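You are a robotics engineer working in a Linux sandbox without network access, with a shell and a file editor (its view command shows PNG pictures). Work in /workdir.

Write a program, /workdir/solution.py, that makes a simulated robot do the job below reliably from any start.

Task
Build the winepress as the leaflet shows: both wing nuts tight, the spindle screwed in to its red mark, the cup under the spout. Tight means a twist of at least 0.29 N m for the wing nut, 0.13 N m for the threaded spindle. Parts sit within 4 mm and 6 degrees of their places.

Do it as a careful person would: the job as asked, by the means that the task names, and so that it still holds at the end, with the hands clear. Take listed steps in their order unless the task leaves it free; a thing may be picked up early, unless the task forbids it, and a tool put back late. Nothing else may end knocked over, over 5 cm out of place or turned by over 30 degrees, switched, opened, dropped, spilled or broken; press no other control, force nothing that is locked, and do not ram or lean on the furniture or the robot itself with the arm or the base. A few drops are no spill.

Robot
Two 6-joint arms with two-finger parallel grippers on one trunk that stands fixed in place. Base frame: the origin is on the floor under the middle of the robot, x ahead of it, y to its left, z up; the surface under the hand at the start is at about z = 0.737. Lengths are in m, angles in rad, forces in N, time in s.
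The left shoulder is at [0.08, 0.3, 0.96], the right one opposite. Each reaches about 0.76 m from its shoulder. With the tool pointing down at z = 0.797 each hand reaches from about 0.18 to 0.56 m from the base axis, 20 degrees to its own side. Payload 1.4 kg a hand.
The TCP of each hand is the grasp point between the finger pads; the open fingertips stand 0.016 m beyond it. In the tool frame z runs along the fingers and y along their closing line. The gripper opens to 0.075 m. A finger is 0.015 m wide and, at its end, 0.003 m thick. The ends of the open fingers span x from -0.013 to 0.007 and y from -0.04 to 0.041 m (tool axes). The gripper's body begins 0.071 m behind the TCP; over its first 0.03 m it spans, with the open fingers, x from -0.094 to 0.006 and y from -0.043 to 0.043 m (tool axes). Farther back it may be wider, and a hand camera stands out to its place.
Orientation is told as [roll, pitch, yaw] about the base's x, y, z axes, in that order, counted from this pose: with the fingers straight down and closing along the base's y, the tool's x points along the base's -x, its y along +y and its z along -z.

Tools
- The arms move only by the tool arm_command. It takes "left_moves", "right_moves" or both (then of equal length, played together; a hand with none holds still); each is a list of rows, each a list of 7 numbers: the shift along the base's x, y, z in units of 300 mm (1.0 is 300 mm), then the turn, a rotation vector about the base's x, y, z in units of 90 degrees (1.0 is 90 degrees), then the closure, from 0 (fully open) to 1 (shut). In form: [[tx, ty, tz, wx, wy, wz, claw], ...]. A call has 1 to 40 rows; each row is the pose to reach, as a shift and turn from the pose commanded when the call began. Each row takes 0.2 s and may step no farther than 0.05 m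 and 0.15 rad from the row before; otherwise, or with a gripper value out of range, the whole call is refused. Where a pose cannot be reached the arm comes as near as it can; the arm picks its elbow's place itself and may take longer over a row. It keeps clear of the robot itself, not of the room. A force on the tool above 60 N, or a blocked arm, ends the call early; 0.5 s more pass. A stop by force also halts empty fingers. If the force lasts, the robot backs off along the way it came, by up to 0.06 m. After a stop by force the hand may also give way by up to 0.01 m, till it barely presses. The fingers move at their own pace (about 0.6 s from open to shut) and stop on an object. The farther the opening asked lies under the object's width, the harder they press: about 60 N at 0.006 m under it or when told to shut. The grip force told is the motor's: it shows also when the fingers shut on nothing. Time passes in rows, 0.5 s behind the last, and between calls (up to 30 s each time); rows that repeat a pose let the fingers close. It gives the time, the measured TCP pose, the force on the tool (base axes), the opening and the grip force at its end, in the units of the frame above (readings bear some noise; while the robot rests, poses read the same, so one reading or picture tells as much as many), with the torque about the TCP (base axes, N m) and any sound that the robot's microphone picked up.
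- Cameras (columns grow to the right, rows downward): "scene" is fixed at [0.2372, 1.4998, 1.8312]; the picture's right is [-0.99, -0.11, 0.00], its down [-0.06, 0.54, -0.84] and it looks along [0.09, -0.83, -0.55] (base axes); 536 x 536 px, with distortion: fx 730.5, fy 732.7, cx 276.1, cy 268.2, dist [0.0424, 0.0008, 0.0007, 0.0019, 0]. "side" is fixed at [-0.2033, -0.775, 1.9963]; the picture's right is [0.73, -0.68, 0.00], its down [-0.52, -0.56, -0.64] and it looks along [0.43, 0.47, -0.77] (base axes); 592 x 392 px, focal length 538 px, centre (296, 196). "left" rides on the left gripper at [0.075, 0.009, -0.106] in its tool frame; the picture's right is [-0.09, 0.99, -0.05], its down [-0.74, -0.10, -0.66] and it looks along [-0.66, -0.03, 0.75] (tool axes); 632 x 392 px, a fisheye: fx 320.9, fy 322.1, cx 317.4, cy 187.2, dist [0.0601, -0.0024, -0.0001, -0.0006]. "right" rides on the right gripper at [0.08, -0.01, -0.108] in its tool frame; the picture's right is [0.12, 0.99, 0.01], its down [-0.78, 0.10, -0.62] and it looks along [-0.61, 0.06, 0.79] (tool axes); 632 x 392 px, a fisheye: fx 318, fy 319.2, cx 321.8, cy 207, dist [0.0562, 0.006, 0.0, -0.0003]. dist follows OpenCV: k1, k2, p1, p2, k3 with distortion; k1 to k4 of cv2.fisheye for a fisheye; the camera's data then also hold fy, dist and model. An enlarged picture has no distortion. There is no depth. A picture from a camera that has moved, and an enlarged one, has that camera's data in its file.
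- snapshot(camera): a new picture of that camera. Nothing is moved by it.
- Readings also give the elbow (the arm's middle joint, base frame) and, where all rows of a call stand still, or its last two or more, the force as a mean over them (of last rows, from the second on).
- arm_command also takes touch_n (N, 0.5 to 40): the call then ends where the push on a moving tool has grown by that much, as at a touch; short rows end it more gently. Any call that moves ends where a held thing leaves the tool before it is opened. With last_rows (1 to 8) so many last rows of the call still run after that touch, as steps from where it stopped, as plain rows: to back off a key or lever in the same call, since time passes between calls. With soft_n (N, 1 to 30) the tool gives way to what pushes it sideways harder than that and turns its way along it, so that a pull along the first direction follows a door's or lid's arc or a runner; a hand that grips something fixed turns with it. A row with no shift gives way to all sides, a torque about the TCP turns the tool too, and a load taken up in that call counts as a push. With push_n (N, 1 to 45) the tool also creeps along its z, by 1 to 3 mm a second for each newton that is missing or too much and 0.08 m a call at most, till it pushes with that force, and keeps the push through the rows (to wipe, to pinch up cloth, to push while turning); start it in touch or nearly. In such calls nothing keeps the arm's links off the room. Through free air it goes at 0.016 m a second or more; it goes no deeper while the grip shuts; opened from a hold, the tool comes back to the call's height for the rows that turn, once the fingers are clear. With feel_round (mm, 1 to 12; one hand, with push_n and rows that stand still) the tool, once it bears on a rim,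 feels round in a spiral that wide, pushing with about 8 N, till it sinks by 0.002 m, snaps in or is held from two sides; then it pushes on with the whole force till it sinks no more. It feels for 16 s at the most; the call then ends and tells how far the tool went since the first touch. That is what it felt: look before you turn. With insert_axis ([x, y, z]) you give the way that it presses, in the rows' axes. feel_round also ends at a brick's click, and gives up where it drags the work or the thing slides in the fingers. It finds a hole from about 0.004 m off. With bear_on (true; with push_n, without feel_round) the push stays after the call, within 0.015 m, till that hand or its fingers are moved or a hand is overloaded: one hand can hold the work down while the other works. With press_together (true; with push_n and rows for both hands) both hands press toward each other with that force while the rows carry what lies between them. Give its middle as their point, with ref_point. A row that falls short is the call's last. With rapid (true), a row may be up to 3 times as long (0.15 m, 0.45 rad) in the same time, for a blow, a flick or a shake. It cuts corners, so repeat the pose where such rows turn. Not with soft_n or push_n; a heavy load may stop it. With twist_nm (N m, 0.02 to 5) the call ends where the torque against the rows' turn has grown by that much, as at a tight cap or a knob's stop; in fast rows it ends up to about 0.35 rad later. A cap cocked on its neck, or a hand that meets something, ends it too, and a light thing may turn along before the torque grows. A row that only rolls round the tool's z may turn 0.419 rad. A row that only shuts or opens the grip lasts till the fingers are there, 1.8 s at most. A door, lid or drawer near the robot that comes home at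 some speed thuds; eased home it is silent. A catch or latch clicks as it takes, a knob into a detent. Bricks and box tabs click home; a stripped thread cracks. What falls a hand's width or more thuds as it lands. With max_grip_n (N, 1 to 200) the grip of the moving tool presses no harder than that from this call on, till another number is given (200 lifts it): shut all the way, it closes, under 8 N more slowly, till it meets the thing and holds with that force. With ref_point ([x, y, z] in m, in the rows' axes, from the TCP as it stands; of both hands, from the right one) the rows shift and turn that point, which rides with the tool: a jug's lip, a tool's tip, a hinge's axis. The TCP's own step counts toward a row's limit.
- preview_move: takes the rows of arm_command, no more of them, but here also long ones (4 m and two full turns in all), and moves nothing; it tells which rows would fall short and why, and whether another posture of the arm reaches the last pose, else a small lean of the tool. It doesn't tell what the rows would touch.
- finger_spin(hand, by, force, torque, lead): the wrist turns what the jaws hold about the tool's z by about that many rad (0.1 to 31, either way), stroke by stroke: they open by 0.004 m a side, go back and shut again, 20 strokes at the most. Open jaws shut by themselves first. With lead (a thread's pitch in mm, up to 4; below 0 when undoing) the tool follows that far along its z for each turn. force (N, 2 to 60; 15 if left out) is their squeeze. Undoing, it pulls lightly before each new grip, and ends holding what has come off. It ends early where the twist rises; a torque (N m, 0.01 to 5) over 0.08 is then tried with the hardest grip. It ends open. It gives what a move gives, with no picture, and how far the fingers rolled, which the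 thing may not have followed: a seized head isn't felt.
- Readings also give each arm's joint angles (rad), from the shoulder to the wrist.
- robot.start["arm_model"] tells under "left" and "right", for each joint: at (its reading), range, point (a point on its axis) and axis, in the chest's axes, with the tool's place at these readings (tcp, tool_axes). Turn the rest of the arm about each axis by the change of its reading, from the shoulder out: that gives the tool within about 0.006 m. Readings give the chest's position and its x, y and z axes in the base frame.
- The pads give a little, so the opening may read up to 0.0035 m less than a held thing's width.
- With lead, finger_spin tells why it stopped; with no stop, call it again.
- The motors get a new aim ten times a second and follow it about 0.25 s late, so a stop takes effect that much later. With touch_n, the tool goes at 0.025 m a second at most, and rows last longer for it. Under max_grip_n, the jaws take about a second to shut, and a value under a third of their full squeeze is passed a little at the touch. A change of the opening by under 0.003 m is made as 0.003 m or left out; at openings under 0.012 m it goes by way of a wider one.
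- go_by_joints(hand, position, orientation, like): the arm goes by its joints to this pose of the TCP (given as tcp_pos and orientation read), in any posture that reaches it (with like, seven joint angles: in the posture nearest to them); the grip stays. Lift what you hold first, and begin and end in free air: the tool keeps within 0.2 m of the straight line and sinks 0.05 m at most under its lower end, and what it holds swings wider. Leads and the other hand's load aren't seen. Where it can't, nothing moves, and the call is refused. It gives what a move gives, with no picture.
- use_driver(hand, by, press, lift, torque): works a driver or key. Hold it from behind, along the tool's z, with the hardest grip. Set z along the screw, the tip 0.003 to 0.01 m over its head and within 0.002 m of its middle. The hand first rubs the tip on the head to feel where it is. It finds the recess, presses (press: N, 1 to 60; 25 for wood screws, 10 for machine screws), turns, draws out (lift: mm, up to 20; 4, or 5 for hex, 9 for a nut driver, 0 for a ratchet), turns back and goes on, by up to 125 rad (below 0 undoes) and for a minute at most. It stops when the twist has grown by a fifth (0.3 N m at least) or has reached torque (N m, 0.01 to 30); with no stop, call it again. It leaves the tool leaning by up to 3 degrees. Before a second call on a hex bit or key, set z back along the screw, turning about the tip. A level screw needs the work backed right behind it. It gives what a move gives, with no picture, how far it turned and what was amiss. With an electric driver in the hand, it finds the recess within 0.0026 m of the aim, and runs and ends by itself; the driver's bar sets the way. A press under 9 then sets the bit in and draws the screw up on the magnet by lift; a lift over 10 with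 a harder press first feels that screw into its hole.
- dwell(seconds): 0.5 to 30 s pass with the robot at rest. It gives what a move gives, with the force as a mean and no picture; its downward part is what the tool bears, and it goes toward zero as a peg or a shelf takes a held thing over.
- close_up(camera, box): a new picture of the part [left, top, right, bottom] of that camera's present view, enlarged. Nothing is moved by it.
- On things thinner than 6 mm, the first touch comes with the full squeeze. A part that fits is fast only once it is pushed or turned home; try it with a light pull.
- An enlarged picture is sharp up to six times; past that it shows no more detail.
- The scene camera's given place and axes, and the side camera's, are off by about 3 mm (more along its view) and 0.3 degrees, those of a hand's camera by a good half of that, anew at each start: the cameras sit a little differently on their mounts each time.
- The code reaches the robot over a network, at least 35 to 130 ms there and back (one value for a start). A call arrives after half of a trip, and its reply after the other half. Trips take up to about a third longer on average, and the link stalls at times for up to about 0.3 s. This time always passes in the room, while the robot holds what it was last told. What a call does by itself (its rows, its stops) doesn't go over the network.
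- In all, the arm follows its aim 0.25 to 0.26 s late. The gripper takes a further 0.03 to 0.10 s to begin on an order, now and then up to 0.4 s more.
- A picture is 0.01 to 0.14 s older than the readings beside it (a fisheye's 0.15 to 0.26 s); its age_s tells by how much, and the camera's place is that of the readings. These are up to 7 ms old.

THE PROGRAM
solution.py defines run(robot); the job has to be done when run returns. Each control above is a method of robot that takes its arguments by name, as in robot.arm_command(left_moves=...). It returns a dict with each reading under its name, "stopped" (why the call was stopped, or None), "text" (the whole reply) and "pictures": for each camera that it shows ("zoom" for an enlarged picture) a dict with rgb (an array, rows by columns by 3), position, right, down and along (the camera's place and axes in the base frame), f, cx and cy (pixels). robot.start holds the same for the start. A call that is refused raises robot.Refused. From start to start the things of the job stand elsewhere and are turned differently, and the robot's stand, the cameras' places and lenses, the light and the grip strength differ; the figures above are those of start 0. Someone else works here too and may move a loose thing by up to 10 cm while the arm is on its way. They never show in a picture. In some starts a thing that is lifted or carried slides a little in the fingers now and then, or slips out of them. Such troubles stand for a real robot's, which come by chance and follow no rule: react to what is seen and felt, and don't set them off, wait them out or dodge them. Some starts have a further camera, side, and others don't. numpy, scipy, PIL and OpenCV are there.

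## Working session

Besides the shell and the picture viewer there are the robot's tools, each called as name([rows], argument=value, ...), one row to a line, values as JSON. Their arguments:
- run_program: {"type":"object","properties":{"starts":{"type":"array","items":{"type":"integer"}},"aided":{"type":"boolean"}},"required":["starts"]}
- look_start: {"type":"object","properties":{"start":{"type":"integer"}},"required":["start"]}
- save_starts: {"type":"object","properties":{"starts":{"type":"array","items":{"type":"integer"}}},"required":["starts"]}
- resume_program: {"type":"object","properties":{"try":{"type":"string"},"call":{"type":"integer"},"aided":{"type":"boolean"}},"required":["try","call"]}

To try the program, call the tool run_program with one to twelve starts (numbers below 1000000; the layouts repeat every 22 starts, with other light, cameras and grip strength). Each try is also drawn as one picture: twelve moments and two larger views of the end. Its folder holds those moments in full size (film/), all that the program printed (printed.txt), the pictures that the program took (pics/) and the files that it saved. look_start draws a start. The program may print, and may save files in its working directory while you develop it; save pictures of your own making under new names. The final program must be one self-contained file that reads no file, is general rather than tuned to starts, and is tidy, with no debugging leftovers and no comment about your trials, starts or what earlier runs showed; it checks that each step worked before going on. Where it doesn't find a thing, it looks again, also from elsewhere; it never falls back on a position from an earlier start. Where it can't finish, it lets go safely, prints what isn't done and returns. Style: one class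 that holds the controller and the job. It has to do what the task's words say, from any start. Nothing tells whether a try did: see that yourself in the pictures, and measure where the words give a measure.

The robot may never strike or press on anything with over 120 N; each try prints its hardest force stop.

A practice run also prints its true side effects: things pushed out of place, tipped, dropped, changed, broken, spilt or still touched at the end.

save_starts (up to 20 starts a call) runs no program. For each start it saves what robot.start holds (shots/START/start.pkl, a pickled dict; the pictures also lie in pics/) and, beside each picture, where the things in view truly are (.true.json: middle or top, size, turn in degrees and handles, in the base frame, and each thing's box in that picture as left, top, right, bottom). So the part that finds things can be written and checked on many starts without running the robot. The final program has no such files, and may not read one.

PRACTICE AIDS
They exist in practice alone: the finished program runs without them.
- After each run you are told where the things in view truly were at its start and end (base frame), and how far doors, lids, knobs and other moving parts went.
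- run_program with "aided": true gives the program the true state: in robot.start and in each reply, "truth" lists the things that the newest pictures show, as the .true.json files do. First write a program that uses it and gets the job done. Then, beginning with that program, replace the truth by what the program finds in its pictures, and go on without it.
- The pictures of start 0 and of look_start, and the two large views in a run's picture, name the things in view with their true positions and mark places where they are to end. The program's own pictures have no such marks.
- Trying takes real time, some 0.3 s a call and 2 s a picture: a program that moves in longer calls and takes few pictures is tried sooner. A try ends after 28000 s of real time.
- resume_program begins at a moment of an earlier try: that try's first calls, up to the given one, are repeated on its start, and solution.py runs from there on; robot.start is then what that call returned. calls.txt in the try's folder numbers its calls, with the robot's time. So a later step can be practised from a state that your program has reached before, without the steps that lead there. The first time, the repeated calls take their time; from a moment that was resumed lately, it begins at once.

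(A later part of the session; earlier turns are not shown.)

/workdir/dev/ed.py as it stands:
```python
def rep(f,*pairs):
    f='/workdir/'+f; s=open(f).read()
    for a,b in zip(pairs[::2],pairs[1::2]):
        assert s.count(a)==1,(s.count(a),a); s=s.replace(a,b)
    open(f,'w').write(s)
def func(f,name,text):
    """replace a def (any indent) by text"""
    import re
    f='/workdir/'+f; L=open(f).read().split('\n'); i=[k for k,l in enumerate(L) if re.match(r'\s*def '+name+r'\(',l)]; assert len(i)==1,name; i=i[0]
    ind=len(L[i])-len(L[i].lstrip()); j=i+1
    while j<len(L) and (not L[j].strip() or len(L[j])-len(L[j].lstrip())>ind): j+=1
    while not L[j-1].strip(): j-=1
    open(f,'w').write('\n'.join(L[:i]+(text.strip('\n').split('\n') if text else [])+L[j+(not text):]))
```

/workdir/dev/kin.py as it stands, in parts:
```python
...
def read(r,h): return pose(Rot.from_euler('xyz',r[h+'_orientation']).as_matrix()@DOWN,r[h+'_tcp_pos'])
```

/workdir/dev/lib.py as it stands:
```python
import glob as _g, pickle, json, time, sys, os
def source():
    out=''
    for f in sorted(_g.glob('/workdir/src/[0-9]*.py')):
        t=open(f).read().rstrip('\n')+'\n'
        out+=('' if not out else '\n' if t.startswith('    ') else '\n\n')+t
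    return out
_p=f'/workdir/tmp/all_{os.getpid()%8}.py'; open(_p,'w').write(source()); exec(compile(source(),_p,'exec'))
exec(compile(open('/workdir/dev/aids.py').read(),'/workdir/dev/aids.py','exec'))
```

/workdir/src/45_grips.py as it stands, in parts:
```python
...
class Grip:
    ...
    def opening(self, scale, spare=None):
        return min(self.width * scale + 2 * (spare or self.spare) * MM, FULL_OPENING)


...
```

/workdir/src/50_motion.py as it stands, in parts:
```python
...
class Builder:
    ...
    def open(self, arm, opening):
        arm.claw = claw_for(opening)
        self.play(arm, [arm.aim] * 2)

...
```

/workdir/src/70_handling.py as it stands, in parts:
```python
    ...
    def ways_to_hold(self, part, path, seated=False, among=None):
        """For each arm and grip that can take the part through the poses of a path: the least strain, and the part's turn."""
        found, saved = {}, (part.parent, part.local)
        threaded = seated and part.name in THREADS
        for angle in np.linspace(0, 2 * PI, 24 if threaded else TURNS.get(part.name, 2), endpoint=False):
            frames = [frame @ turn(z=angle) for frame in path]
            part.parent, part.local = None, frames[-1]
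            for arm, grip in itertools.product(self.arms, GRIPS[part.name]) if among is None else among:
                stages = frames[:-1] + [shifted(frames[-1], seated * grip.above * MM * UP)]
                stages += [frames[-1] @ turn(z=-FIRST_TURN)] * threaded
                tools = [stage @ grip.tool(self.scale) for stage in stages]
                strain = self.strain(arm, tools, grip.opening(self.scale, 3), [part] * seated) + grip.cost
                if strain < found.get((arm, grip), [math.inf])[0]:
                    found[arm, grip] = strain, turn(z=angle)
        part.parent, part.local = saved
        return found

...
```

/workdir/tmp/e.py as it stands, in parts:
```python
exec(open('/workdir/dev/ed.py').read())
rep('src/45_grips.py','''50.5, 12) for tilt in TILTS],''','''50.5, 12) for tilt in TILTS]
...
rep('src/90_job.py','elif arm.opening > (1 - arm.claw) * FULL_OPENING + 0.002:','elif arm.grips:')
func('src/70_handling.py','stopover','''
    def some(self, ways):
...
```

```bash
cd /workdir && cat src/50_motion.py src/75_placing.py src/80_screwing.py src/90_job.py
```

```text
# ---------------------------------------------------------------- the controller and the job

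class Failed(Exception):
    """A step did not come out as it should."""


@dataclasses.dataclass
class Move:
    """An arm takes a part, standing at a start pose, by a grip; the end is its next pose, or its turn at its seat."""
    strain: float = math.inf
    arm: Arm = None
    grip: Grip = None
    part: Body = None
    start: np.ndarray = None
    end: np.ndarray = None
    then: "Move" = None  # the other arm's move, if it takes the part over in the air

    def __lt__(self, other):
        return self.strain < other.strain


class Builder:
    """Finds the parts, moves the arms and builds the press."""

    REST = np.array([0.0, 0.0, 1.66, 1.48, 0.0, 0.0])  # high above the table, the camera looking down on it

    def __init__(self, robot):
        self.robot = robot
        self.arms = [Arm(name, robot.start) for name in ("left", "right")]
        self.press = Body("press", SHAPES["press"], pose((0.55, 0, 0.737)))
        self.table = Body("table", SHAPES["table"], parent=self.press)
        self.trunk = Body("trunk", SHAPES["trunk"], pose(robot.start["chest position"]))
        self.things, self.scale = [self.press], MM
        self.bounds = np.array([[-0.3, -0.9], [0.5, 0.9]])  # of the table top, in the press's x and y
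        self.surveys = 0
        self.misses = []  # names and places of parts that were not there at a closer look
        self.random = np.random.default_rng(0)

    # ------------------------------------------------------------ moving

    def other(self, arm):
        return self.arms[arm is self.arms[0]]

    def play(self, arm, route):
        """Takes the arm through joint angles, a row each."""
        poses, stopped = arm.commands(route), ""
        while poses and not stopped:
            turns = [rotvec(command @ inv(arm.command)) for command in poses[:40]]
            count = next((k + 1 for k, vector in enumerate(turns) if norm(vector) > 2.7), len(turns))
            rows = [[*(command - arm.command)[:3, 3] / 0.3, *vector / (PI / 2), arm.claw]
                    for command, vector in zip(poses[:count], turns)]
            reply = self.robot.arm_command(**{arm.name + "_moves": np.array(rows).tolist()})
            for each in self.arms:
                each.update(reply)
            arm.command, poses = poses[count - 1], poses[count:]
            stopped = reply["text"] if reply["stopped"] or "out of reach" in reply["text"] else ""
        if stopped:
            arm.command, arm.aim = arm.read, arm.joints
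        if arm.held and ("left the tool" in stopped or arm.grip.width > 5 and not arm.grips):
            lost, arm.held = arm.held, None
            self.things.remove(lost)
            raise Failed(f"the {lost.name} slipped out of the fingers")
        if stopped:
            raise Failed(f"the {arm.name} arm was stopped on its way")

    def slide(self, arm, goal, step=0.012):
        """Moves the hand straight to a pose, by about the given step a row."""
        self.play(arm, map(arm.solve, line(arm.place(arm.aim), goal, step) + [goal]))

    def settle(self, arm, goal, within=1.0 * MM, tries=4):
        """Brings the hand, or what it holds, to a pose in free air as exactly as the joints allow."""
        point, lever = (np.eye(4), 0.02) if arm.held is None else (arm.held.local, 0.5 * arm.held.radius)
        for _ in range(tries):
            error = offset(arm.hand.pose @ point, goal @ point)
            if math.hypot(norm(error[:3]), lever * norm(error[3:])) < within:
                break
            arm.trim(0.85 if norm(arm.lag) > 0.003 else 0.5)
            self.slide(arm, goal, 0.002 + 0.15 * norm(error[:3]))

    def open(self, arm, opening):
        arm.claw = claw_for(opening)
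        self.play(arm, [arm.aim] * 2)

    # ------------------------------------------------------------ finding ways

    def gaps(self, balls, ignore=()):
        """How far each ball is from the things, the table, the trunk and the walls at the table's far and right ends."""
        points, radii = balls[..., :3].reshape(-1, 3), balls[..., 3].ravel()
        over = carry(inv(self.press.pose), points)[:, :2]
        gaps = np.minimum(over[:, 1] - self.bounds[0, 1], (self.bounds[1] + [0, 0.1] - over).min(1)) + 0.02
        for body in self.things + [self.table, self.trunk]:
            if body not in ignore:
                gaps = np.minimum(gaps, body.distance(points, radii + 0.03))
        return (gaps - radii).reshape(balls.shape[:-1])

    def clearance(self, arm, route):
        """For each set of joint angles: how near arm, hand and load come to anything else."""
        load = None if arm.held is None else arm.held.skin(arm.held.local)
        balls = np.array([arm.balls(joints, arm.opening, load) for joints in route])
        return np.minimum(self.gaps(balls, [arm.held]).min(1), self.other(arm).apart(balls) - 0.04).clip(None, 0.03)

    def strain(self, arm, tools, opening, ignore=()):
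        """How awkward a series of hand poses is: infinite if one is out of reach or too near to something."""
        route, slack = [], 1.0
        for tool in tools:
            route.append(arm.solve(tool))
            slack = min(slack, arm.slack(route[-1]))
            if slack < 0.04:
                return math.inf
        balls = np.array([arm.balls(joints, opening) for joints in route])
        wanted = np.clip(0.15 * norm(balls[0, :, :3] - tools[0][:3, 3], axis=1), 0.004, 0.02)
        room = min(1.0, (self.gaps(balls, ignore) / wanted).min())
        return 0.1 / slack + 0.3 / room + 0.2 * (route[0][0] ** 2 + route[0][4] ** 2) if room > 0.25 else math.inf

    def escape(self, arm, joints):
        """Joint angles that lead in short steps from these into free air."""
        route, ways = [joints], unit(np.array([way for way in np.ndindex(3, 3, 3) if way != (1, 1, 1)]) - 1.0)
        room, gain = self.clearance(arm, route)[0], 1.0
        while room < 0.027 and gain > 0.0003:
            steps = [arm.inverse(shifted(arm.forward(route[-1]), 0.014 * way)) for way in ways]
            rooms = np.where([arm.slack(step) > 0.03 for step in steps], self.clearance(arm, steps), -1.0)
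            gains = rooms - room + 0.002 * ways[:, 2]
            room, gain = rooms[gains.argmax()], gains.max()
            route += [steps[gains.argmax()]] * int(gain > 0)
        return route

    def route(self, arm, goal):
        """Joint angles, a row apart, that lead clear of everything to the goal's: as far as free air goes, and the rest."""
        out, back = self.escape(arm, arm.joints), self.escape(arm, goal)[::-1]
        ends = np.array([out[-1], back[0]])
        room = self.clearance(arm, ends) - 0.003
        above = np.c_[ends[:, 0], np.tile(self.REST[1:4], (2, 1)), ends[:, 4:]]
        for attempt in range(150):
            wild = min(1.0, attempt / 25)
            vias = ends + (above - ends) * self.random.uniform(0, wild, (2, 1))
            vias[:, 1] -= self.random.uniform(0, 0.8 * wild, 2)
            vias += self.random.normal(0, 0.003 * attempt, (2, 6))
            route = arm.paced([ends[0], *np.clip(vias, *arm.limits.T), ends[1]])
            places = np.array([arm.forward(joints)[:3, 3] for joints in route])
            needed = np.min([room[end] + 0.15 * norm(places - places[end], axis=1) for end in (0, -1)], 0)
            if np.all(self.clearance(arm, route) >= np.minimum(needed, 0.025)):
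                return out[1:] + route[1:], back[1:]
        raise Failed(f"no free way for the {arm.name} arm")

    def travel(self, arm, goal):
        """Takes the arm through free air to a pose, or to a set of joint angles."""
        joints = goal if goal.ndim == 1 else arm.solve(goal)
        if arm.slack(joints) < -0.1:
            raise Failed(f"a pose is out of the {arm.name} arm's reach")
        if not self.other(arm).held and self.other(arm).apart(arm.balls(joints, arm.opening)) < 0.07:
            self.rest(self.other(arm), 0.7)
        for leg in filter(None, self.route(arm, np.clip(joints, *arm.limits.T))):
            self.play(arm, leg + leg[-1:] * 3)
            self.note("   leg", arm.lag / MM)
            arm.trim(0.5)

    def rest(self, arm, swing=0.3):
        """Lifts the arm out of the way, swung outward by the given angle."""
        joints = self.REST + [arm.side * swing, 0, 0, 0, 0, 0]
        if norm(joints - arm.joints) > 0.1:
            self.travel(arm, joints)
    # ------------------------------------------------------------ putting parts in place

    def watch(self, arm, points, tools):
        """Places the other arm's camera to see the points with this hand at its first pose, and clear of all of them."""
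        other, middle, best = self.other(arm), np.mean(points, 0), (-math.inf, None)
        working, *swept = [arm.balls(arm.solve(tool), arm.opening) for tool in [*tools, arm.hand.pose]]
        own = unit((tools[0] @ arm.mount)[:3, 3] - middle)
        poses = [other.hand.pose] + [other.stance(middle, -other.side * azimuth * DEG, dip * DEG, far)
                                     for azimuth in range(0, 121, 15) for dip in (18, 30, 42, 54) for far in (0.32, 0.38)]
        for hand in poses:
            camera, strain = hand @ other.mount, self.strain(other, [hand], other.opening)
            local, rays = carry(inv(camera), points), unit(points - camera[:3, 3])
            if strain < math.inf:
                scene = [thing for thing in self.things if thing is not arm.held] + [Body("hand", other.hand.shape, hand)]
                seen = cast(scene, camera[:3, 3], rays)[0] > norm(local, axis=1) - 0.012
                seen &= other.camera.inside(other.camera.lens(local), 15)
                seen &= np.all(norm(np.cross(rays[:, None], working[:, :3] - camera[:3, 3]), axis=-1) > working[:, 3], 1)
                joints = other.solve(hand)
                apart = min(other.apart(np.vstack([working, *swept]), joints) - 0.09,
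                            self.gaps(other.balls(joints, other.opening)).min(), 0.03)
                score = (3 * seen.mean() + norm(np.cross(own, rays[0])) - 0.3 * strain + 60 * apart
                         - 2 * norm(local[0]) + 0.5 * (hand is poses[0]))
                best = max(best, (score, hand), key=lambda entry: entry[0])
        if best[1] is not poses[0]:
            self.travel(other, best[1])
            self.get_bearings(other)

    def inspect(self, arm, part, doubts, reach=0.004):
        """Fits a part at the press, and what else is in doubt, to enlarged views from both hands; tells how well."""
        views = [self.shoot(each, part.middle - 0.01 * UP, part.radius + 0.025) for each in (arm, self.other(arm))]
        marks = [thing for thing in self.things if thing.parent is self.press and thing.name in ("foot ring", "beam")]
        return matched(self.look(views, doubts, [self.press] + [mark for mark in marks if mark not in doubts], reach), part)

    def line_up(self, arm, gate):
        """Brings the held part, by sight, to just above a frame on its path."""
        part, base = arm.held, gate.parent
        within = 0.7 * MM + 0.005 * part.radius
        for attempt in range(6):
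            doubts = {part: self.in_hand(arm, 0.25 if attempt else 0.6)}
            if base is not self.press:
                doubts[base] = level_spread(base, 0.5, 0.3, 0.05)
            if self.inspect(arm, part, doubts, 0.003 if attempt else 0.006) < 0.25:
                raise Failed(f"the {part.name} is not seen in the hand")
            goal = shifted(gate.pose, 0.003 * UP)
            error = offset(part.pose, goal)
            self.note("line up", tw(error))
            if norm(error[3:]) > 0.5:
                raise Failed(f"the {part.name} has turned in the fingers")
            if math.hypot(*error[:2], 0.4 * error[2], 0.5 * part.radius * norm(error[3:])) < within * (1 + 0.15 * attempt):
                return
            self.settle(arm, self.hand_for(arm, goal), 0.8 * within)

    def seek(self, arm, gate):
        """Lowers the held part past a frame at which it may catch, feeling about if it does; tells whether it passed."""
        part = arm.held
        aim = self.hand_for(arm, shifted(gate.pose, -0.0065 * UP))
        self.slide(arm, aim, 0.0015)
        circle = [0.0015 * np.array([math.cos(angle), math.sin(angle), 0]) for angle in np.linspace(0, 2 * PI, 7)]
        for attempt in range(7):
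            if attempt % 2:
                self.inspect(arm, part, {part: self.in_hand(arm, 0.4)})
            error = part.at - gate.at
            self.note("seek", tw(offset(gate.pose, part.pose)), arm.force)
            if error[2] < -0.004:
                return True
            aim = shifted(aim, -0.6 * error * [1, 1, 0] - 0.0005 * UP)
            self.play(arm, [arm.solve(shifted(aim, step)) for step in circle + [0]])
        return False

    def sits(self, part, seat, above=0.0):
        """Whether a part is at its seat, or at most so far above it."""
        error = offset(seat.pose, part.pose)
        self.note("seat", tw(error))
        return (norm(error[:2]) < 3 * MM and error[2] < above + 2.5 * MM
                and norm(error[3:5 if part.name in (*TURNS, *THREADS) else 6]) < 5.5 * DEG)

    def lower(self, arm, path):
        """Takes the held part from above its path down to its seat at the path's end."""
        part, above = arm.held, arm.grip.above * MM
        for _ in range(4):
            for gate, onward in zip(path, path[1:]):
                self.line_up(arm, gate)
                drop = gate.at[2] - onward.at[2]
                if drop > 0.004 and not self.seek(arm, gate):
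                    break
                height = above - 0.004 if onward is path[-1] else 0.003 + 0.05 * drop
                self.slide(arm, self.hand_for(arm, shifted(onward.pose, height * UP)), 0.003 + 0.04 * drop)
            else:
                self.inspect(arm, part, {part: self.in_hand(arm, 0.4)})
                if self.sits(part, path[-1], above + 0.002):
                    return
            path = path[path.index(gate):]
            self.slide(arm, self.hand_for(arm, shifted(gate.pose, 0.005 * UP)), 0.003)
        raise Failed(f"the {part.name} does not go into its place")

    def put(self, arm, path):
        """Puts the held part into the press along a path of frames, lets go and sees that it sits."""
        part, seat = arm.held, path[-1]
        start = self.hand_for(arm, shifted(path[0].pose, 0.012 * UP))
        tools = [start, self.hand_for(arm, seat.pose), swung(start, seat.at, -FIRST_TURN * (part.name in THREADS))]
        skin = part.skin(path[0].pose)
        self.watch(arm, np.r_[[path[0].at], skin[::len(skin) // 12 + 1]], tools)
        self.travel(arm, start)
        self.lower(arm, path)
        if part.name in THREADS:
            self.start_thread(arm, seat)
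        self.release(arm, 15 if part.name in THREADS else 4)
        part.local = shifted(part.pose, (seat.at - part.at) * UP)
        if self.inspect(arm, part, {part: spread(2, 2)}, 0.006) < 0.3 or not self.sits(part, seat):
            raise Failed(f"the {part.name} does not sit in its place")
        part.attach(self.press)
    # ------------------------------------------------------------ screwing

    def circle(self, arm, tool, axis, first, last, pace=0.1):
        """Swings a hand pose about the upright through a point, from one angle to another."""
        angles = np.linspace(first, last, int(abs(last - first) / pace) + 2)[1:]
        self.play(arm, [arm.solve(swung(tool, axis, angle)) for angle in angles])

    def start_thread(self, arm, seat):
        """Turns the held part under a light push until a light pull no longer lifts it."""
        part = arm.held
        tool = self.hand_for(arm, shifted(seat.pose, -0.003 * UP))
        end = -FIRST_TURN
        while end > -2.0 and self.strain(arm, [swung(tool, seat.at, end - 0.1)], arm.opening, [part]) < 2:
            end -= 0.1
        for _ in range(4):
            self.circle(arm, tool, seat.at, 0, end, 0.08)
            self.slide(arm, shifted(swung(tool, seat.at, end), 0.008 * UP), 0.002)
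            self.inspect(arm, part, {part: self.in_hand(arm, 0.4)})
            risen = part.at[2] - seat.at[2]
            self.note("thread", round(end / DEG), round(risen / MM, 1), arm.force)
            self.slide(arm, swung(tool, seat.at, end), 0.002)
            if risen < 0.002:
                return
            self.circle(arm, tool, seat.at, end, 0, 0.08)
        raise Failed(f"the {part.name}'s thread does not take")

    def hold_on(self, part, height, azimuth, tilt):
        """The hand's pose with the fingers on both sides of an upright part's axis."""
        return tool_pose(part.point((0, 0, height)), azimuth, tilt * DEG) @ pose(-0.01 * UP)

    def sweep(self, part, seat):
        """The arm, the tilt and the widest span of azimuths in which a hand can go round the part, all its way down."""
        best, (height, width) = (0.0,), np.array(THREADS[part.name].holds).T
        for arm, tilt in itertools.product(self.arms, (54, 62, 70, 78, 86)):
            worth = 0.0
            for azimuth in heading(part.at - arm.base) + np.arange(-65, 66, 5) * DEG:
                tool = self.hold_on(part, height.min(), azimuth, tilt)
                strain = self.strain(arm, [tool, shifted(tool, seat.at - part.at)], (width.max() + 16) * MM, [part])
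                first = first if worth else azimuth
                worth = worth + 1 - 0.2 * strain if strain < 2.5 else 0.0
                best = max(best, (worth, arm, tilt, first, azimuth), key=lambda entry: entry[0])
        if not best[0]:
            raise Failed(f"no room to turn the {part.name}")
        return best[1:]

    def stroke(self, arm, part, seat, tool, angle, idle):
        """Turns the gripped part clockwise by the angle or until it is tight; returns the twists that were felt."""
        thread, turned, twists = THREADS[part.name], 0.0, [idle]
        while turned < angle and twists[-1] < idle + thread.twist:
            step = max(2.5, (idle + thread.twist - twists[-1]) / 0.033) * DEG
            step = min(angle - turned, step if part.at[2] - seat.at[2] < 0.002 else 0.9)
            self.circle(arm, tool, seat.at, -turned, -turned - step, 0.03 + 0.1 * step)
            turned += step + 1e-9
            twists.append((arm.torque + np.cross(arm.hand.at - seat.at, arm.force))[2])
        return twists[1:]

    def tighten(self, part, seat):
        """Screws a part whose thread has taken down to its seat, stroke by stroke, and tightens it."""
        thread, idling, firm = THREADS[part.name], [0.03], 0
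        arm, tilt, low, high = self.sweep(part, seat)
        self.note("sweep", arm.name, tilt, round(low / DEG), round(high / DEG))
        error = offset(seat.pose, part.pose)
        part.local = seat.local @ pose(error[2] * UP) @ turn(z=error[5])
        height, width = thread.holds[-1]
        wide = max(0.04, width * self.scale + 0.015)
        self.open(arm, wide)
        self.watch(arm, part.skin(part.pose), [self.hold_on(part, height, azimuth, tilt) for azimuth in np.linspace(high, low, 4)])
        tool = self.hold_on(part, height, low, tilt)
        self.travel(arm, tool @ pose(-0.025 * UP))
        self.inspect(arm, part, {part: spread([0.05, 0.05, 1], [0.1, 0.1, 10])}, 0.006)
        self.slide(arm, tool, 0.006)
        for _ in range(60):
            quarters = math.floor((high + 0.1 - heading(part.pose[:3, 0])) / (PI / 2))
            azimuth = heading(part.pose[:3, 0]) + quarters * PI / 2
            if len(thread.holds) == 1 or azimuth < low + 0.3:
                quarters, azimuth = quarters + 1, high
            height, width = thread.holds[quarters % len(thread.holds)]
            self.circle(arm, self.hold_on(part, height, 0, tilt), seat.at, heading(tool[:3, 2]), azimuth, 0.12)
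            if self.inspect(arm, part, {part: spread([0.05, 0.05, 0.7], [0.1, 0.1, 10])}, 0.006) < 0.25:
                raise Failed(f"the {part.name} is no longer seen on its thread")
            tool = self.hold_on(part, height, azimuth, tilt)
            self.settle(arm, tool, 2 * MM, 2)
            self.open(arm, width * self.scale - 0.012)
            before = heading(arm.hand.pose[:3, 2])
            twists = self.stroke(arm, part, seat, tool, azimuth - low, np.median(idling))
            turned = wrap(heading(arm.hand.pose[:3, 2]) - before)
            self.note("stroke", round((part.at - seat.at)[2] / MM, 1), round(arm.opening / MM, 1), round(turned / DEG), np.round(np.array(twists) * 100).astype(int))
            tool = swung(tool, seat.at, turned)
            self.open(arm, wide)
            home, twist = part.at[2] - seat.at[2] < 0.002, twists[-1] - np.median(idling)
            firm = firm + 1 if home and twist > 1.25 * thread.needed else 0
            part.local = part.local @ turn(z=turned) @ pose(turned / (2 * PI) * thread.pitch * MM * UP)
            if firm and (twist > thread.twist or firm > 2):
                self.slide(arm, shifted(tool @ pose(-0.03 * UP), 0.005 * UP), 0.008)
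                return
            idling += twists[-1:] * (not home)
        raise Failed(f"the {part.name} does not get tight")
    # ------------------------------------------------------------ the job

    def install(self, name, *path):
        """Puts a part of that name into the press along a path of frames; returns the part."""
        move = self.fetch(name, path)
        self.put(move.arm, [Body("gate", None, gate.local @ move.end, gate.parent) for gate in path])
        part = move.part
        if name not in ("stave", *THREADS):
            error = offset(path[-1].pose, part.pose @ inv(move.end)) * [1, 1, 0, 0, 0, name not in TURNS] * (name != "beam")
            part.local = inv(self.press.pose) @ nudged(path[-1].pose, error)
        return part

    def fitted(self, name):
        return [part for part in self.named(name) if part.parent is self.press]

    def set_foot_ring(self):
        self.install("foot ring", *[self.press.spot(0, 0, z, PI / 2) for z in (STUD_TOP, CONE_TOP, TRAY_TOP)])

    def set_stave(self):
        """Fills the farthest empty slot; if that takes a grip for which the rack leaves no room, by way of another slot."""
        foot, staves = self.fitted("foot ring")[0], self.loose("stave")
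        slots = [[foot.spot(*slot_frame(k)[:2, 3], z, k * 36 * DEG) for z in (FOOT_HEIGHT, SLOT_FLOOR)] for k in range(10)]
        empty = [slot for slot in slots if all(norm(stave.at - slot[1].at) > 0.01 for stave in self.fitted("stave"))]
        *others, slot = sorted(empty, key=lambda slot: slot[0].at[0])
        ends = self.ways_to_seat(staves[0], slot)
        least, relay = self.plan(staves, ends).strain, None
        for other in others * bool(least > 3.5):
            onward = self.ways_to_lift(staves[0], other[1].pose, ends)
            if onward:
                strain = (min(onward[way][0] + ends[way][0] for way in onward)
                          + self.plan(staves, self.ways_to_seat(staves[0], other)).strain)
                least, relay = (strain, other) if strain < least else (least, relay)
        if relay:
            self.install("stave", *relay).attach(None)
        self.install("stave", *slot)

    def set_top_ring(self):
        tops = SLOT_FLOOR + STAVE_LENGTH
        self.install("top ring", *[self.fitted("foot ring")[0].spot(0, 0, z) for z in (tops, tops - GROOVE)])

    def set_plate(self):
        foot, top = self.fitted("foot ring")[0], self.fitted("top ring")[0]
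        self.install("plate", top.spot(0, 0, TOP_HEIGHT), foot.spot(0, 0, FOOT_HEIGHT), foot.spot(0, 0, 0))

    def set_beam(self):
        self.install("beam", *[self.press.spot(0, 0, z, PI / 2) for z in (STUD_TOP, SHOULDER)])

    def set_screw(self, name, y, top, taken, home):
        """Starts a threaded part, unless it is on its thread already, and screws it home."""
        top, taken, home = [self.press.spot(0, y, z) for z in (top, taken, home)]
        started = [part for part in self.fitted(name) if norm(part.at - home.at) < 0.03]
        self.tighten(started[0] if started else self.install(name, top, taken), home)

    def set_nut(self, side):
        self.set_screw("wing nut", side * POST_Y, STUD_TOP, STUD_TOP - 6, SHOULDER + BEAM_HEIGHT)

    def set_spindle(self):
        bush = SHOULDER + BUSH_TOP
        self.set_screw("spindle", 0, bush, bush - 10, bush - RED_MARK)

    def set_cup(self):
        self.install("cup", *[self.press.spot(x, 0, BOARD_TOP) for x in (CUP_X - 24, CUP_X, CUP_X)])

    def steps(self):
        return [("find the parts", self.survey), ("set the foot ring", self.set_foot_ring),
                *[(f"set stave {k + 1}", self.set_stave) for k in range(10)],
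                ("set the top ring", self.set_top_ring), ("set the plate", self.set_plate), ("set the beam", self.set_beam),
                ("tighten the left wing nut", lambda: self.set_nut(1)), ("tighten the right wing nut", lambda: self.set_nut(-1)),
                ("screw in the spindle", self.set_spindle), ("set the cup", self.set_cup)]

    def withdraw(self):
        """Lays down what a hand holds, and takes both hands clear."""
        for arm in sorted(self.arms, key=lambda arm: arm.hand.at[2]):
            if arm.held:
                ways = ((spot, self.ways_to_lift(arm.held, spot, [(arm, arm.grip)])) for spot in self.free_spots(arm.held, arm.lay))
                moves = (Move(strain + 3 * norm(spot[:3, 3] - arm.held.at), end=spot @ spin)
                         for spot, way in ways for strain, spin in way.values())
                move = min(itertools.islice(moves, 30), default=None)
                if not move:
                    raise Failed(f"no room to lay the {arm.held.name} down")
                self.lay_down(arm, move.end)
            elif arm.grips:
                self.open(arm, arm.opening + 0.014)
            self.rest(arm, 0.4)

    def build(self):
        """Takes the steps in their order; after a setback it withdraws, looks over the table and tries again."""
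        steps, setbacks = self.steps() + [("take the hands clear", self.withdraw)], 0
        while steps and setbacks < 8:
            what, step = steps[0]
            try:
                if setbacks:
                    self.withdraw()
                    self.survey()
                if not (setbacks and step == self.survey):
                    step()
                self.note("DONE", what)
                steps, setbacks = steps[1:], 0
            except (Failed, self.robot.Refused) as trouble:
                print(f"Trying to {what}: {trouble}.")
                setbacks += 1
        if steps:
            with contextlib.suppress(Failed, self.robot.Refused):
                self.withdraw()
            print("Not done: " + ", ".join(what for what, _ in steps) + ".")


def run(robot):
    Builder(robot).build()
```

```bash
cd /workdir && cat src/60_seeing.py && cat dev/go.py && cat dev/p1.py && cat tmp/both.sh
```

```text
    # ------------------------------------------------------------ finding things

    @property
    def scene(self):
        return self.things + [self.table]

    def place_views(self, shots, reads):
        """Fits each of the survey's (arm, view) shots to the press on its own; returns the views that show it."""
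        press, good = self.press, []
        shown = [len(patches(view, [press], self.scene)[0]) / norm(view.eye - press.at) for _, view in shots]
        beliefs = [(arm.errors, arm.doubt, arm.read) for arm in self.arms]
        for k in list(np.argsort(shown)[::-1]) * 2:
            arm, view = shots[k]
            if view not in good:
                arm.stand_at(reads[k])
                hand, wide = view.carrier, arm.hand_doubt() + spread(7, 1)
                hand.local = arm.hand.pose
                score = align([view], [press], hand, wide, self.scene, 9)
                if score > 0.4 and matched(fit([(view, press)], [hand], [wide], self.scene, 0.012)[0]) > 0.42:
                    good.append(view)
                    arm.learn(hand.local, spread(6, 0.7))
        for arm, (errors, doubt, read) in zip(self.arms, beliefs):
            arm.believe(errors, doubt)
            arm.stand_at(read)
        return good

    def register(self, shots):
        """Finds the press in the survey's shots, and with it the table, the kit's size and the arms' errors."""
        views = [view for _, view in shots]
        hands = [view.carrier for view in views]
        reads = [hand.local for hand in hands]
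        chart = Chart(views, self.table.at[2], [])
        chart.open = np.all(np.abs(chart.places[..., :2] - [0.52, 0]) < [0.25, 0.33], -1)
        for _, guess in chart.guesses("press", 0, MM, 8):
            self.press.local = guess
            for hand, read in zip(hands, reads):
                hand.local = read
            good = self.place_views(shots, reads)
            if len(good) >= len(views) / 2:
                break
            self.note("no press at", guess[:3, 3], len(good))
        else:
            raise Failed("the press was not found")
        joints = [arm.inverse(read) for (arm, _), read in zip(shots, reads)]
        priors = [(arm.errors.copy(), arm.doubt.copy()) for arm in self.arms]
        for reach in (0.006, 0.005, 0.003):
            rows = [np.vstack([owner.influence(angles)[:, 6:] * (owner is arm) for (owner, _), angles in zip(shots, joints)])
                    for arm in self.arms]
            doubt = block_diag(*[spread(1.2, 0.3)] * len(views)) + sum(
                some @ prior[6:, 6:] @ some.T for some, (_, prior) in zip(rows, priors))
            back = sum(some @ (mean - arm.errors)[6:] for some, (mean, _), arm in zip(rows, priors, self.arms))
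            believed = [arm.place(angles) for (arm, _), angles in zip(shots, joints)]
            outlines, _ = fit([(view, self.press) for view in good], [self.press] + hands,
                              [spread(30, [0.03, 0.03, 5]), doubt], self.scene, reach,
                              [self.press.local] + believed, np.r_[np.zeros(6), back, 0], 0.05, [self.press])
            seen = np.concatenate([offset(start, hand.local) for start, hand in zip(believed, hands)]) - back
            for arm, some, (mean, prior) in zip(self.arms, rows, priors):
                gain = prior[:, 6:] @ some.T @ np.linalg.inv(doubt + block_diag(*[spread(1, 0.2)] * len(views)))
                arm.believe(mean + gain @ seen, prior - 0.985 * gain @ some @ prior[6:])
        self.scale = self.press.scale
        self.note("press", len(good), self.press.at.round(3).tolist(), round(self.scale / MM, 3))

    def best_views(self, views, body, count=3):
        """The views that show most of a body from nearest by."""
        shown = [len(Outline(view, body, view.sees(self.scene + [body]), 150)) / norm(view.eye - body.middle) for view in views]
        return [views[k] for k in np.argsort(shown)[::-1][:count] if shown[k] > 0.3 * max(shown)]

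    def find(self, name, views, chart, known=(), best=0.55):
        """Looks for a part in poses known from before and in the open cells of a chart; adds it to the things."""
        guesses = [guess for tipped in TIPPED.get(name, [0]) for guess in chart.guesses(name, tipped, self.scale, 6)]
        found, scores = None, []
        for guess in [*known, *[guess for _, guess in sorted(guesses, key=lambda guess: -guess[0])[:8]]]:
            part = Body(name, SHAPES[name], guess, scale=self.scale)
            if best > 1.3 and norm(part.middle - found.middle) > 0.015:
                continue
            near, scene = self.best_views(views, part), self.scene + [part]
            score = align(near, [part], part, level_spread(part, 5, min(25, 0.6 / part.radius)), scene, 5)
            if score > max(0.3, best - 0.7) and all(norm(part.middle - twin.middle) > 0.012 for twin in self.named(name)):
                score += matched(fit([(view, part) for view in near], [part], [level_spread(part, 4, 8)], scene, 0.005)[0])
                score -= 0.2 * sum(missed == name and norm(place - part.middle) < 0.02 for missed, place in self.misses)
                scores.append((score, part.middle))
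                if score > best:
                    best, found = score, part
        if found:
            self.note(name, round(best, 2), round(max([s for s, at in scores if norm(at - found.middle) > 0.03] + [0]), 2), found.middle.round(3).tolist(), end="; ")
            self.things.append(found)
            chart.erase(chart.under(found, 0.008))
        return found

    def chart(self, views):
        """A chart of the table top within reach, less the things that are known."""
        chart = Chart(views, self.table.at[2], self.things)
        places = carry(inv(self.press.pose), chart.places)[..., :2]
        chart.erase(np.any((places < self.bounds[0]) | (places > self.bounds[1]), -1))
        chart.open &= np.min([norm((chart.places - arm.base)[..., :2], axis=-1) for arm in self.arms], 0) < 0.82
        for thing in self.things:
            chart.erase(chart.under(thing, 0.004))
        return chart

    def find_fixtures(self, views):
        """Finds the table top, the leaflet and the rack with its staves."""
        top = carry(inv(self.press.pose), Chart(views, self.table.at[2], self.things).top())[:, :2]
        (front, right), (back, left) = np.percentile(top, [0.2, 99.8], axis=0)
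        self.bounds = np.array([[front, min(right, -left)], [back, max(left, -right)]])
        self.table.shape = Shape([box("green", *self.bounds.T / MM, (-30, 0))])
        chart = self.chart(views)
        rack = self.find("full rack", views, chart)
        if not rack:
            raise Failed("the rack was not found")
        rack.name, rack.shape = "rack", SHAPES["rack"]
        self.things += [Body("stave", SHAPES["stave"], pose(self.scale * np.array(place)), rack, self.scale)
                        for place in RACK_PLACES]

    def take_stock(self, views):
        """Finds anew all that lies loose on the table."""
        loose = [thing for thing in self.things if thing.parent is None and thing.name not in ("press", "rack", "leaflet")]
        self.things = [thing for thing in self.things if thing not in loose]
        for names in (("leaflet", "foot ring", "top ring", "beam", "plate"), ("block", "cup", "stave", "wing nut", "spindle")):
            chart = self.chart(views)
            for name in names:
                for _ in range(COUNTS.get(name, 1) - len(self.named(name))):
                    self.find(name, views, chart, [thing.pose for thing in loose if thing.name == name])

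    def true_mount(self, arm, views):
        """Corrects the camera's place on the hand by where it shows the fingers, open at the start and shut in the views."""
        fingers, start = Body("fingers"), self.robot.start
        pictures = [(start["pictures"][arm.name], start[arm.name + "_width"])] + [(view.picture, arm.opening) for view in views]
        pairs = [(View(picture, Body("camera"), arm.mount), Body("jaws", Shape(finger_solids(opening / MM)), parent=fingers))
                 for picture, opening in pictures]
        fit(pairs, [fingers], [spread(2, 0.1)], [], 0.005)
        arm.mount = inv(fingers.local) @ arm.mount
        for view in views + [arm.camera]:
            view.mount = arm.mount

    def survey(self):
        """Looks over the table with both hands' cameras, each time from somewhat other places."""
        first, shots = not self.named("rack"), []
        for arm in self.arms:
            self.rest(arm, 0.4)
            self.open(arm, 0.004)
        for arm in self.arms:
            for posture in ((0.4, 0, 1.66), (-0.15, 0, 1.66), (-0.75, 0.1, 1.45), (-0.5, 0.65, 0.7), (0.15, 0.65, 0.75)):
                swing, shoulder, elbow = posture + self.random.uniform(-0.1, 0.1, 3) * [2, 1, 1] * bool(self.surveys)
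                joints = np.array([arm.side * swing, shoulder, elbow, *self.REST[3:]])
                if first or self.gaps(arm.balls(joints, arm.opening)).min() > 0.025:
                    self.travel(arm, joints)
                    view = self.shoot(arm) if first else self.get_bearings(arm)
                    shots.append((arm, view.kept(arm.read if first else arm.hand.pose)))
            self.rest(arm)
            if not self.surveys:
                self.true_mount(arm, [view for owner, view in shots if owner is arm])
        self.surveys += 1
        if first:
            self.register(shots)
            self.find_fixtures([view for _, view in shots])
        self.take_stock([view for _, view in shots])

    def look_closer(self, part):
        """Finds a loose part anew, about where it is thought to be, in views from nearby; returns it."""
        arm, views = min(self.arms, key=lambda arm: norm(arm.base - part.middle)), []
        for aside in (-0.4, 0.4):
            hands = [arm.stance(part.middle, heading(part.middle - arm.base) + aside, dip * DEG, far)
                     for dip in (35, 45, 55, 65, 75) for far in (0.22, 0.26, 0.3, 0.36)]
            self.travel(arm, min(hands, key=lambda hand: self.strain(arm, [hand], arm.opening) + 5 * norm(hand[:3, 3] - part.middle)))
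            views.append(self.get_bearings(arm).kept(arm.hand.pose))
        self.things.remove(part)
        chart = self.chart(views)
        chart.open &= norm(chart.places - part.middle, axis=-1) < 0.13
        found = self.find(part.name, views, chart, [part.pose], 0.9)
        if not found:
            self.misses.append((part.name, part.middle))
            raise Failed(f"the {part.name} is not seen from nearby")
        return found

    def named(self, name):
        return [thing for thing in self.things if thing.name == name]

    # ------------------------------------------------------------ looking closely

    def shoot(self, arm, about=None, radius=0.0):
        """A new view from an arm's camera, enlarged to a ball about a point if one is given."""
        if about is None:
            picture = self.robot.snapshot(camera=arm.name)["pictures"][arm.name]
        else:
            lens = arm.camera
            half = np.clip(lens.focal[0] * radius / norm(about - lens.eye), 55, 190)
            middle = np.clip(lens.project(about), half, lens.size - half)
            picture = self.robot.close_up(camera=arm.name, box=[*map(float, np.r_[middle - half, middle + half])])
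            picture = picture["pictures"]["zoom"]
        return View(picture, arm.hand, arm.mount)

    def look(self, views, doubts, marks=(), reach=0.005):
        """Fits the hands, and the bodies within their doubts, to fresh views; the marks stand fast. Returns the outlines."""
        hands = [arm.hand for arm in self.arms]
        outlines, left = fit([(view, body) for view in views for body in [*doubts, *marks]], hands + list(doubts),
                             [arm.hand_doubt() for arm in self.arms] + list(doubts.values()), self.scene + hands, reach)
        for arm, block in zip(self.arms, (slice(0, 6), slice(6, 12))):
            arm.learn(arm.hand.local, left=left[block, block])
        return outlines

    def get_bearings(self, arm):
        """Finds anew where the hand is, from a full view of the press; returns the view."""
        view, wide = self.shoot(arm), arm.hand_doubt() + spread(3, 0.7)
        align([view], [self.press], arm.hand, wide, self.scene, 6)
        outlines, left = fit([(view, self.press)], [arm.hand], [wide], self.scene, 0.006)
        if matched(outlines) > 0.35:
            arm.learn(arm.hand.local, left[:6, :6])
        arm.loosen(1.0)
        return view
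CP=None; FIRST=0; LAST=99; ONLY=None; MAXFAIL=3
class Enough(BaseException): pass
def run(robot):
    import traceback, builtins
    b=begin(robot,CP); out=sys.stdout; sys.stdout=open('log.txt','w'); t0=time.time(); fails=[]; last=['']
    steps=[s for k,s in enumerate(b.steps()) if ((k in ONLY) if ONLY else FIRST<=k<=LAST)]
    Builder.steps=lambda s: steps
    def pr(*a,**k):
        k['flush']=True
        if a and a[0]=='DONE': last[0]=a[1]; return mark(b,f'{a[1]} real {time.time()-t0:.0f}')
        builtins.print(*a,**k)
        if a and str(a[0]).startswith('Trying'):
            fails.append(f'@{b.robot.n} '+a[0][10:]); mark(b,'FAIL')
            if len(fails)>=MAXFAIL: raise Enough
    globals()['print']=pr
    try: b.build()
    except Enough: pass
    except Exception as e:
        traceback.print_exc(file=sys.stdout); mark(b,'CRASH'); fails.append('CRASH '+repr(e))
    sys.stdout=out; print('last:',last[0],*fails,'real',round(time.time()-t0))
exec(open('/workdir/dev/lib.py').read())
def world(i):
    b=restore(f'/workdir/state/survey{i}.pkl'); s=b.scale
    for rack in b.named('full rack'):
        rack.name='rack'; rack.shape=SHAPES['rack']; b.things+=[Body('stave',SHAPES['stave'],pose(s*np.array(p)),rack,s) for p in RACK_PLACES]
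    return b
def main(i):
    b=world(i); P=b.press; t=time.time(); out=[]
    Builder.note=lambda *a,**k:None
    def pick(m):
        g=m.grip; out.append(f"{m.arm.name[0]}{g.tilt}{'^%d'%g.above if g.above else ''}{'~' if g.rough is not None else ''}"+(f":{m.strain:.0f}" if m.strain>3 else '')); m.part.parent=None; m.part.local=m.start; b.cur=m.part
    def lay(arm,f): b.cur.local=f; out[-1]+='>'
    def put(arm,path): b.cur.local=path[-1].pose; b.cur.attach(P)
    def tighten(part,seat):
        a,tilt,lo,hi=b.sweep(part,seat); out.append(f'({a.name[0]}{tilt},{(hi-lo)/DEG:.0f})'); part.local=seat.local
    b.pick,b.lay_down,b.put,b.tighten,b.look_closer=pick,lay,put,tighten,lambda p:p
    b.travel=b.slide=b.settle=b.open=lambda *a:None
    b.hand_for=lambda *a: out.append('=') if out[-1]!='=' else None
    b.sight=lambda *a: out.append('drag')
    for what,step in b.steps()[1:]:
        if 'stave' not in what or what.endswith(' 1'): out.append(what.split()[-1][:3].upper() if 'stave' not in what else 'ST')
        try: step()
        except Failed as e:
            out.append('!!'+str(e)[:14])
            if 'cup' not in what: break
    print(i,' '.join(out),f'{time.time()-t:.0f}s',flush=True)
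if 'p1' in sys.argv[0]:
    for i in map(int,sys.argv[1:]): main(i)
export OMP_NUM_THREADS=1 OPENBLAS_NUM_THREADS=1
cd /workdir; (python3 $1 $2 > tmp/o1.txt 2>&1 & python3 $1 $3 > tmp/o2.txt 2>&1; wait); cat tmp/o1.txt tmp/o2.txt | sed 's/  */ /g; s/\. / /g'
```

```bash
cd /workdir && python3 - <<'E'
exec(open('dev/ed.py').read())
rep('src/70_handling.py',"grip.opening(self.scale, 3), [part] * seated)","grip.opening(self.scale, 3 if seated else 4.5), [part] * seated)")
E
bash tmp/both.sh dev/p1.py "0 3" "17 13"
```

```text
0 RIN r38 ST r48 r32 r64^8 l32 r76 l43 l76 l48 l48 r43^8 l38^8 r53^8 RIN l43 PLA l38 BEA r48 NUT r0~:4> r80 (l70,130) NUT r96 (r62,130) SPI r86 (r62,130) CUP !!no way to take 18s
3 RIN l32:3> l58 ST r53 r58^8 r64^8 r76 r76:3 r48 l64 l64 r64 r53^8 RIN r48 PLA l53:4> r32 BEA r48 NUT r18~:3> r72 (l86,130) NUT r40~:3> r48 (r62,130) SPI r110> r94 (r78,130) CUP r43 13s
17 RIN r38 ST r53 r53^8 r58^8 l48 r76 l43 l76 l53 l48 l43 l32^8 l38 RIN l38 PLA l43^6 BEA r43 NUT r46~:6> l88 (l62,130) NUT !!no way to take 13s
13 RIN r43 ST r48 l32 r25 l32 l76 l25 r76 l48 l58^8:3 l0 l25 l25 RIN l38 PLA l32 BEA r48 NUT r64 (l62,130) NUT r18~> r88 (r62,130) SPI r86 (r62,130) CUP r38 18s
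```

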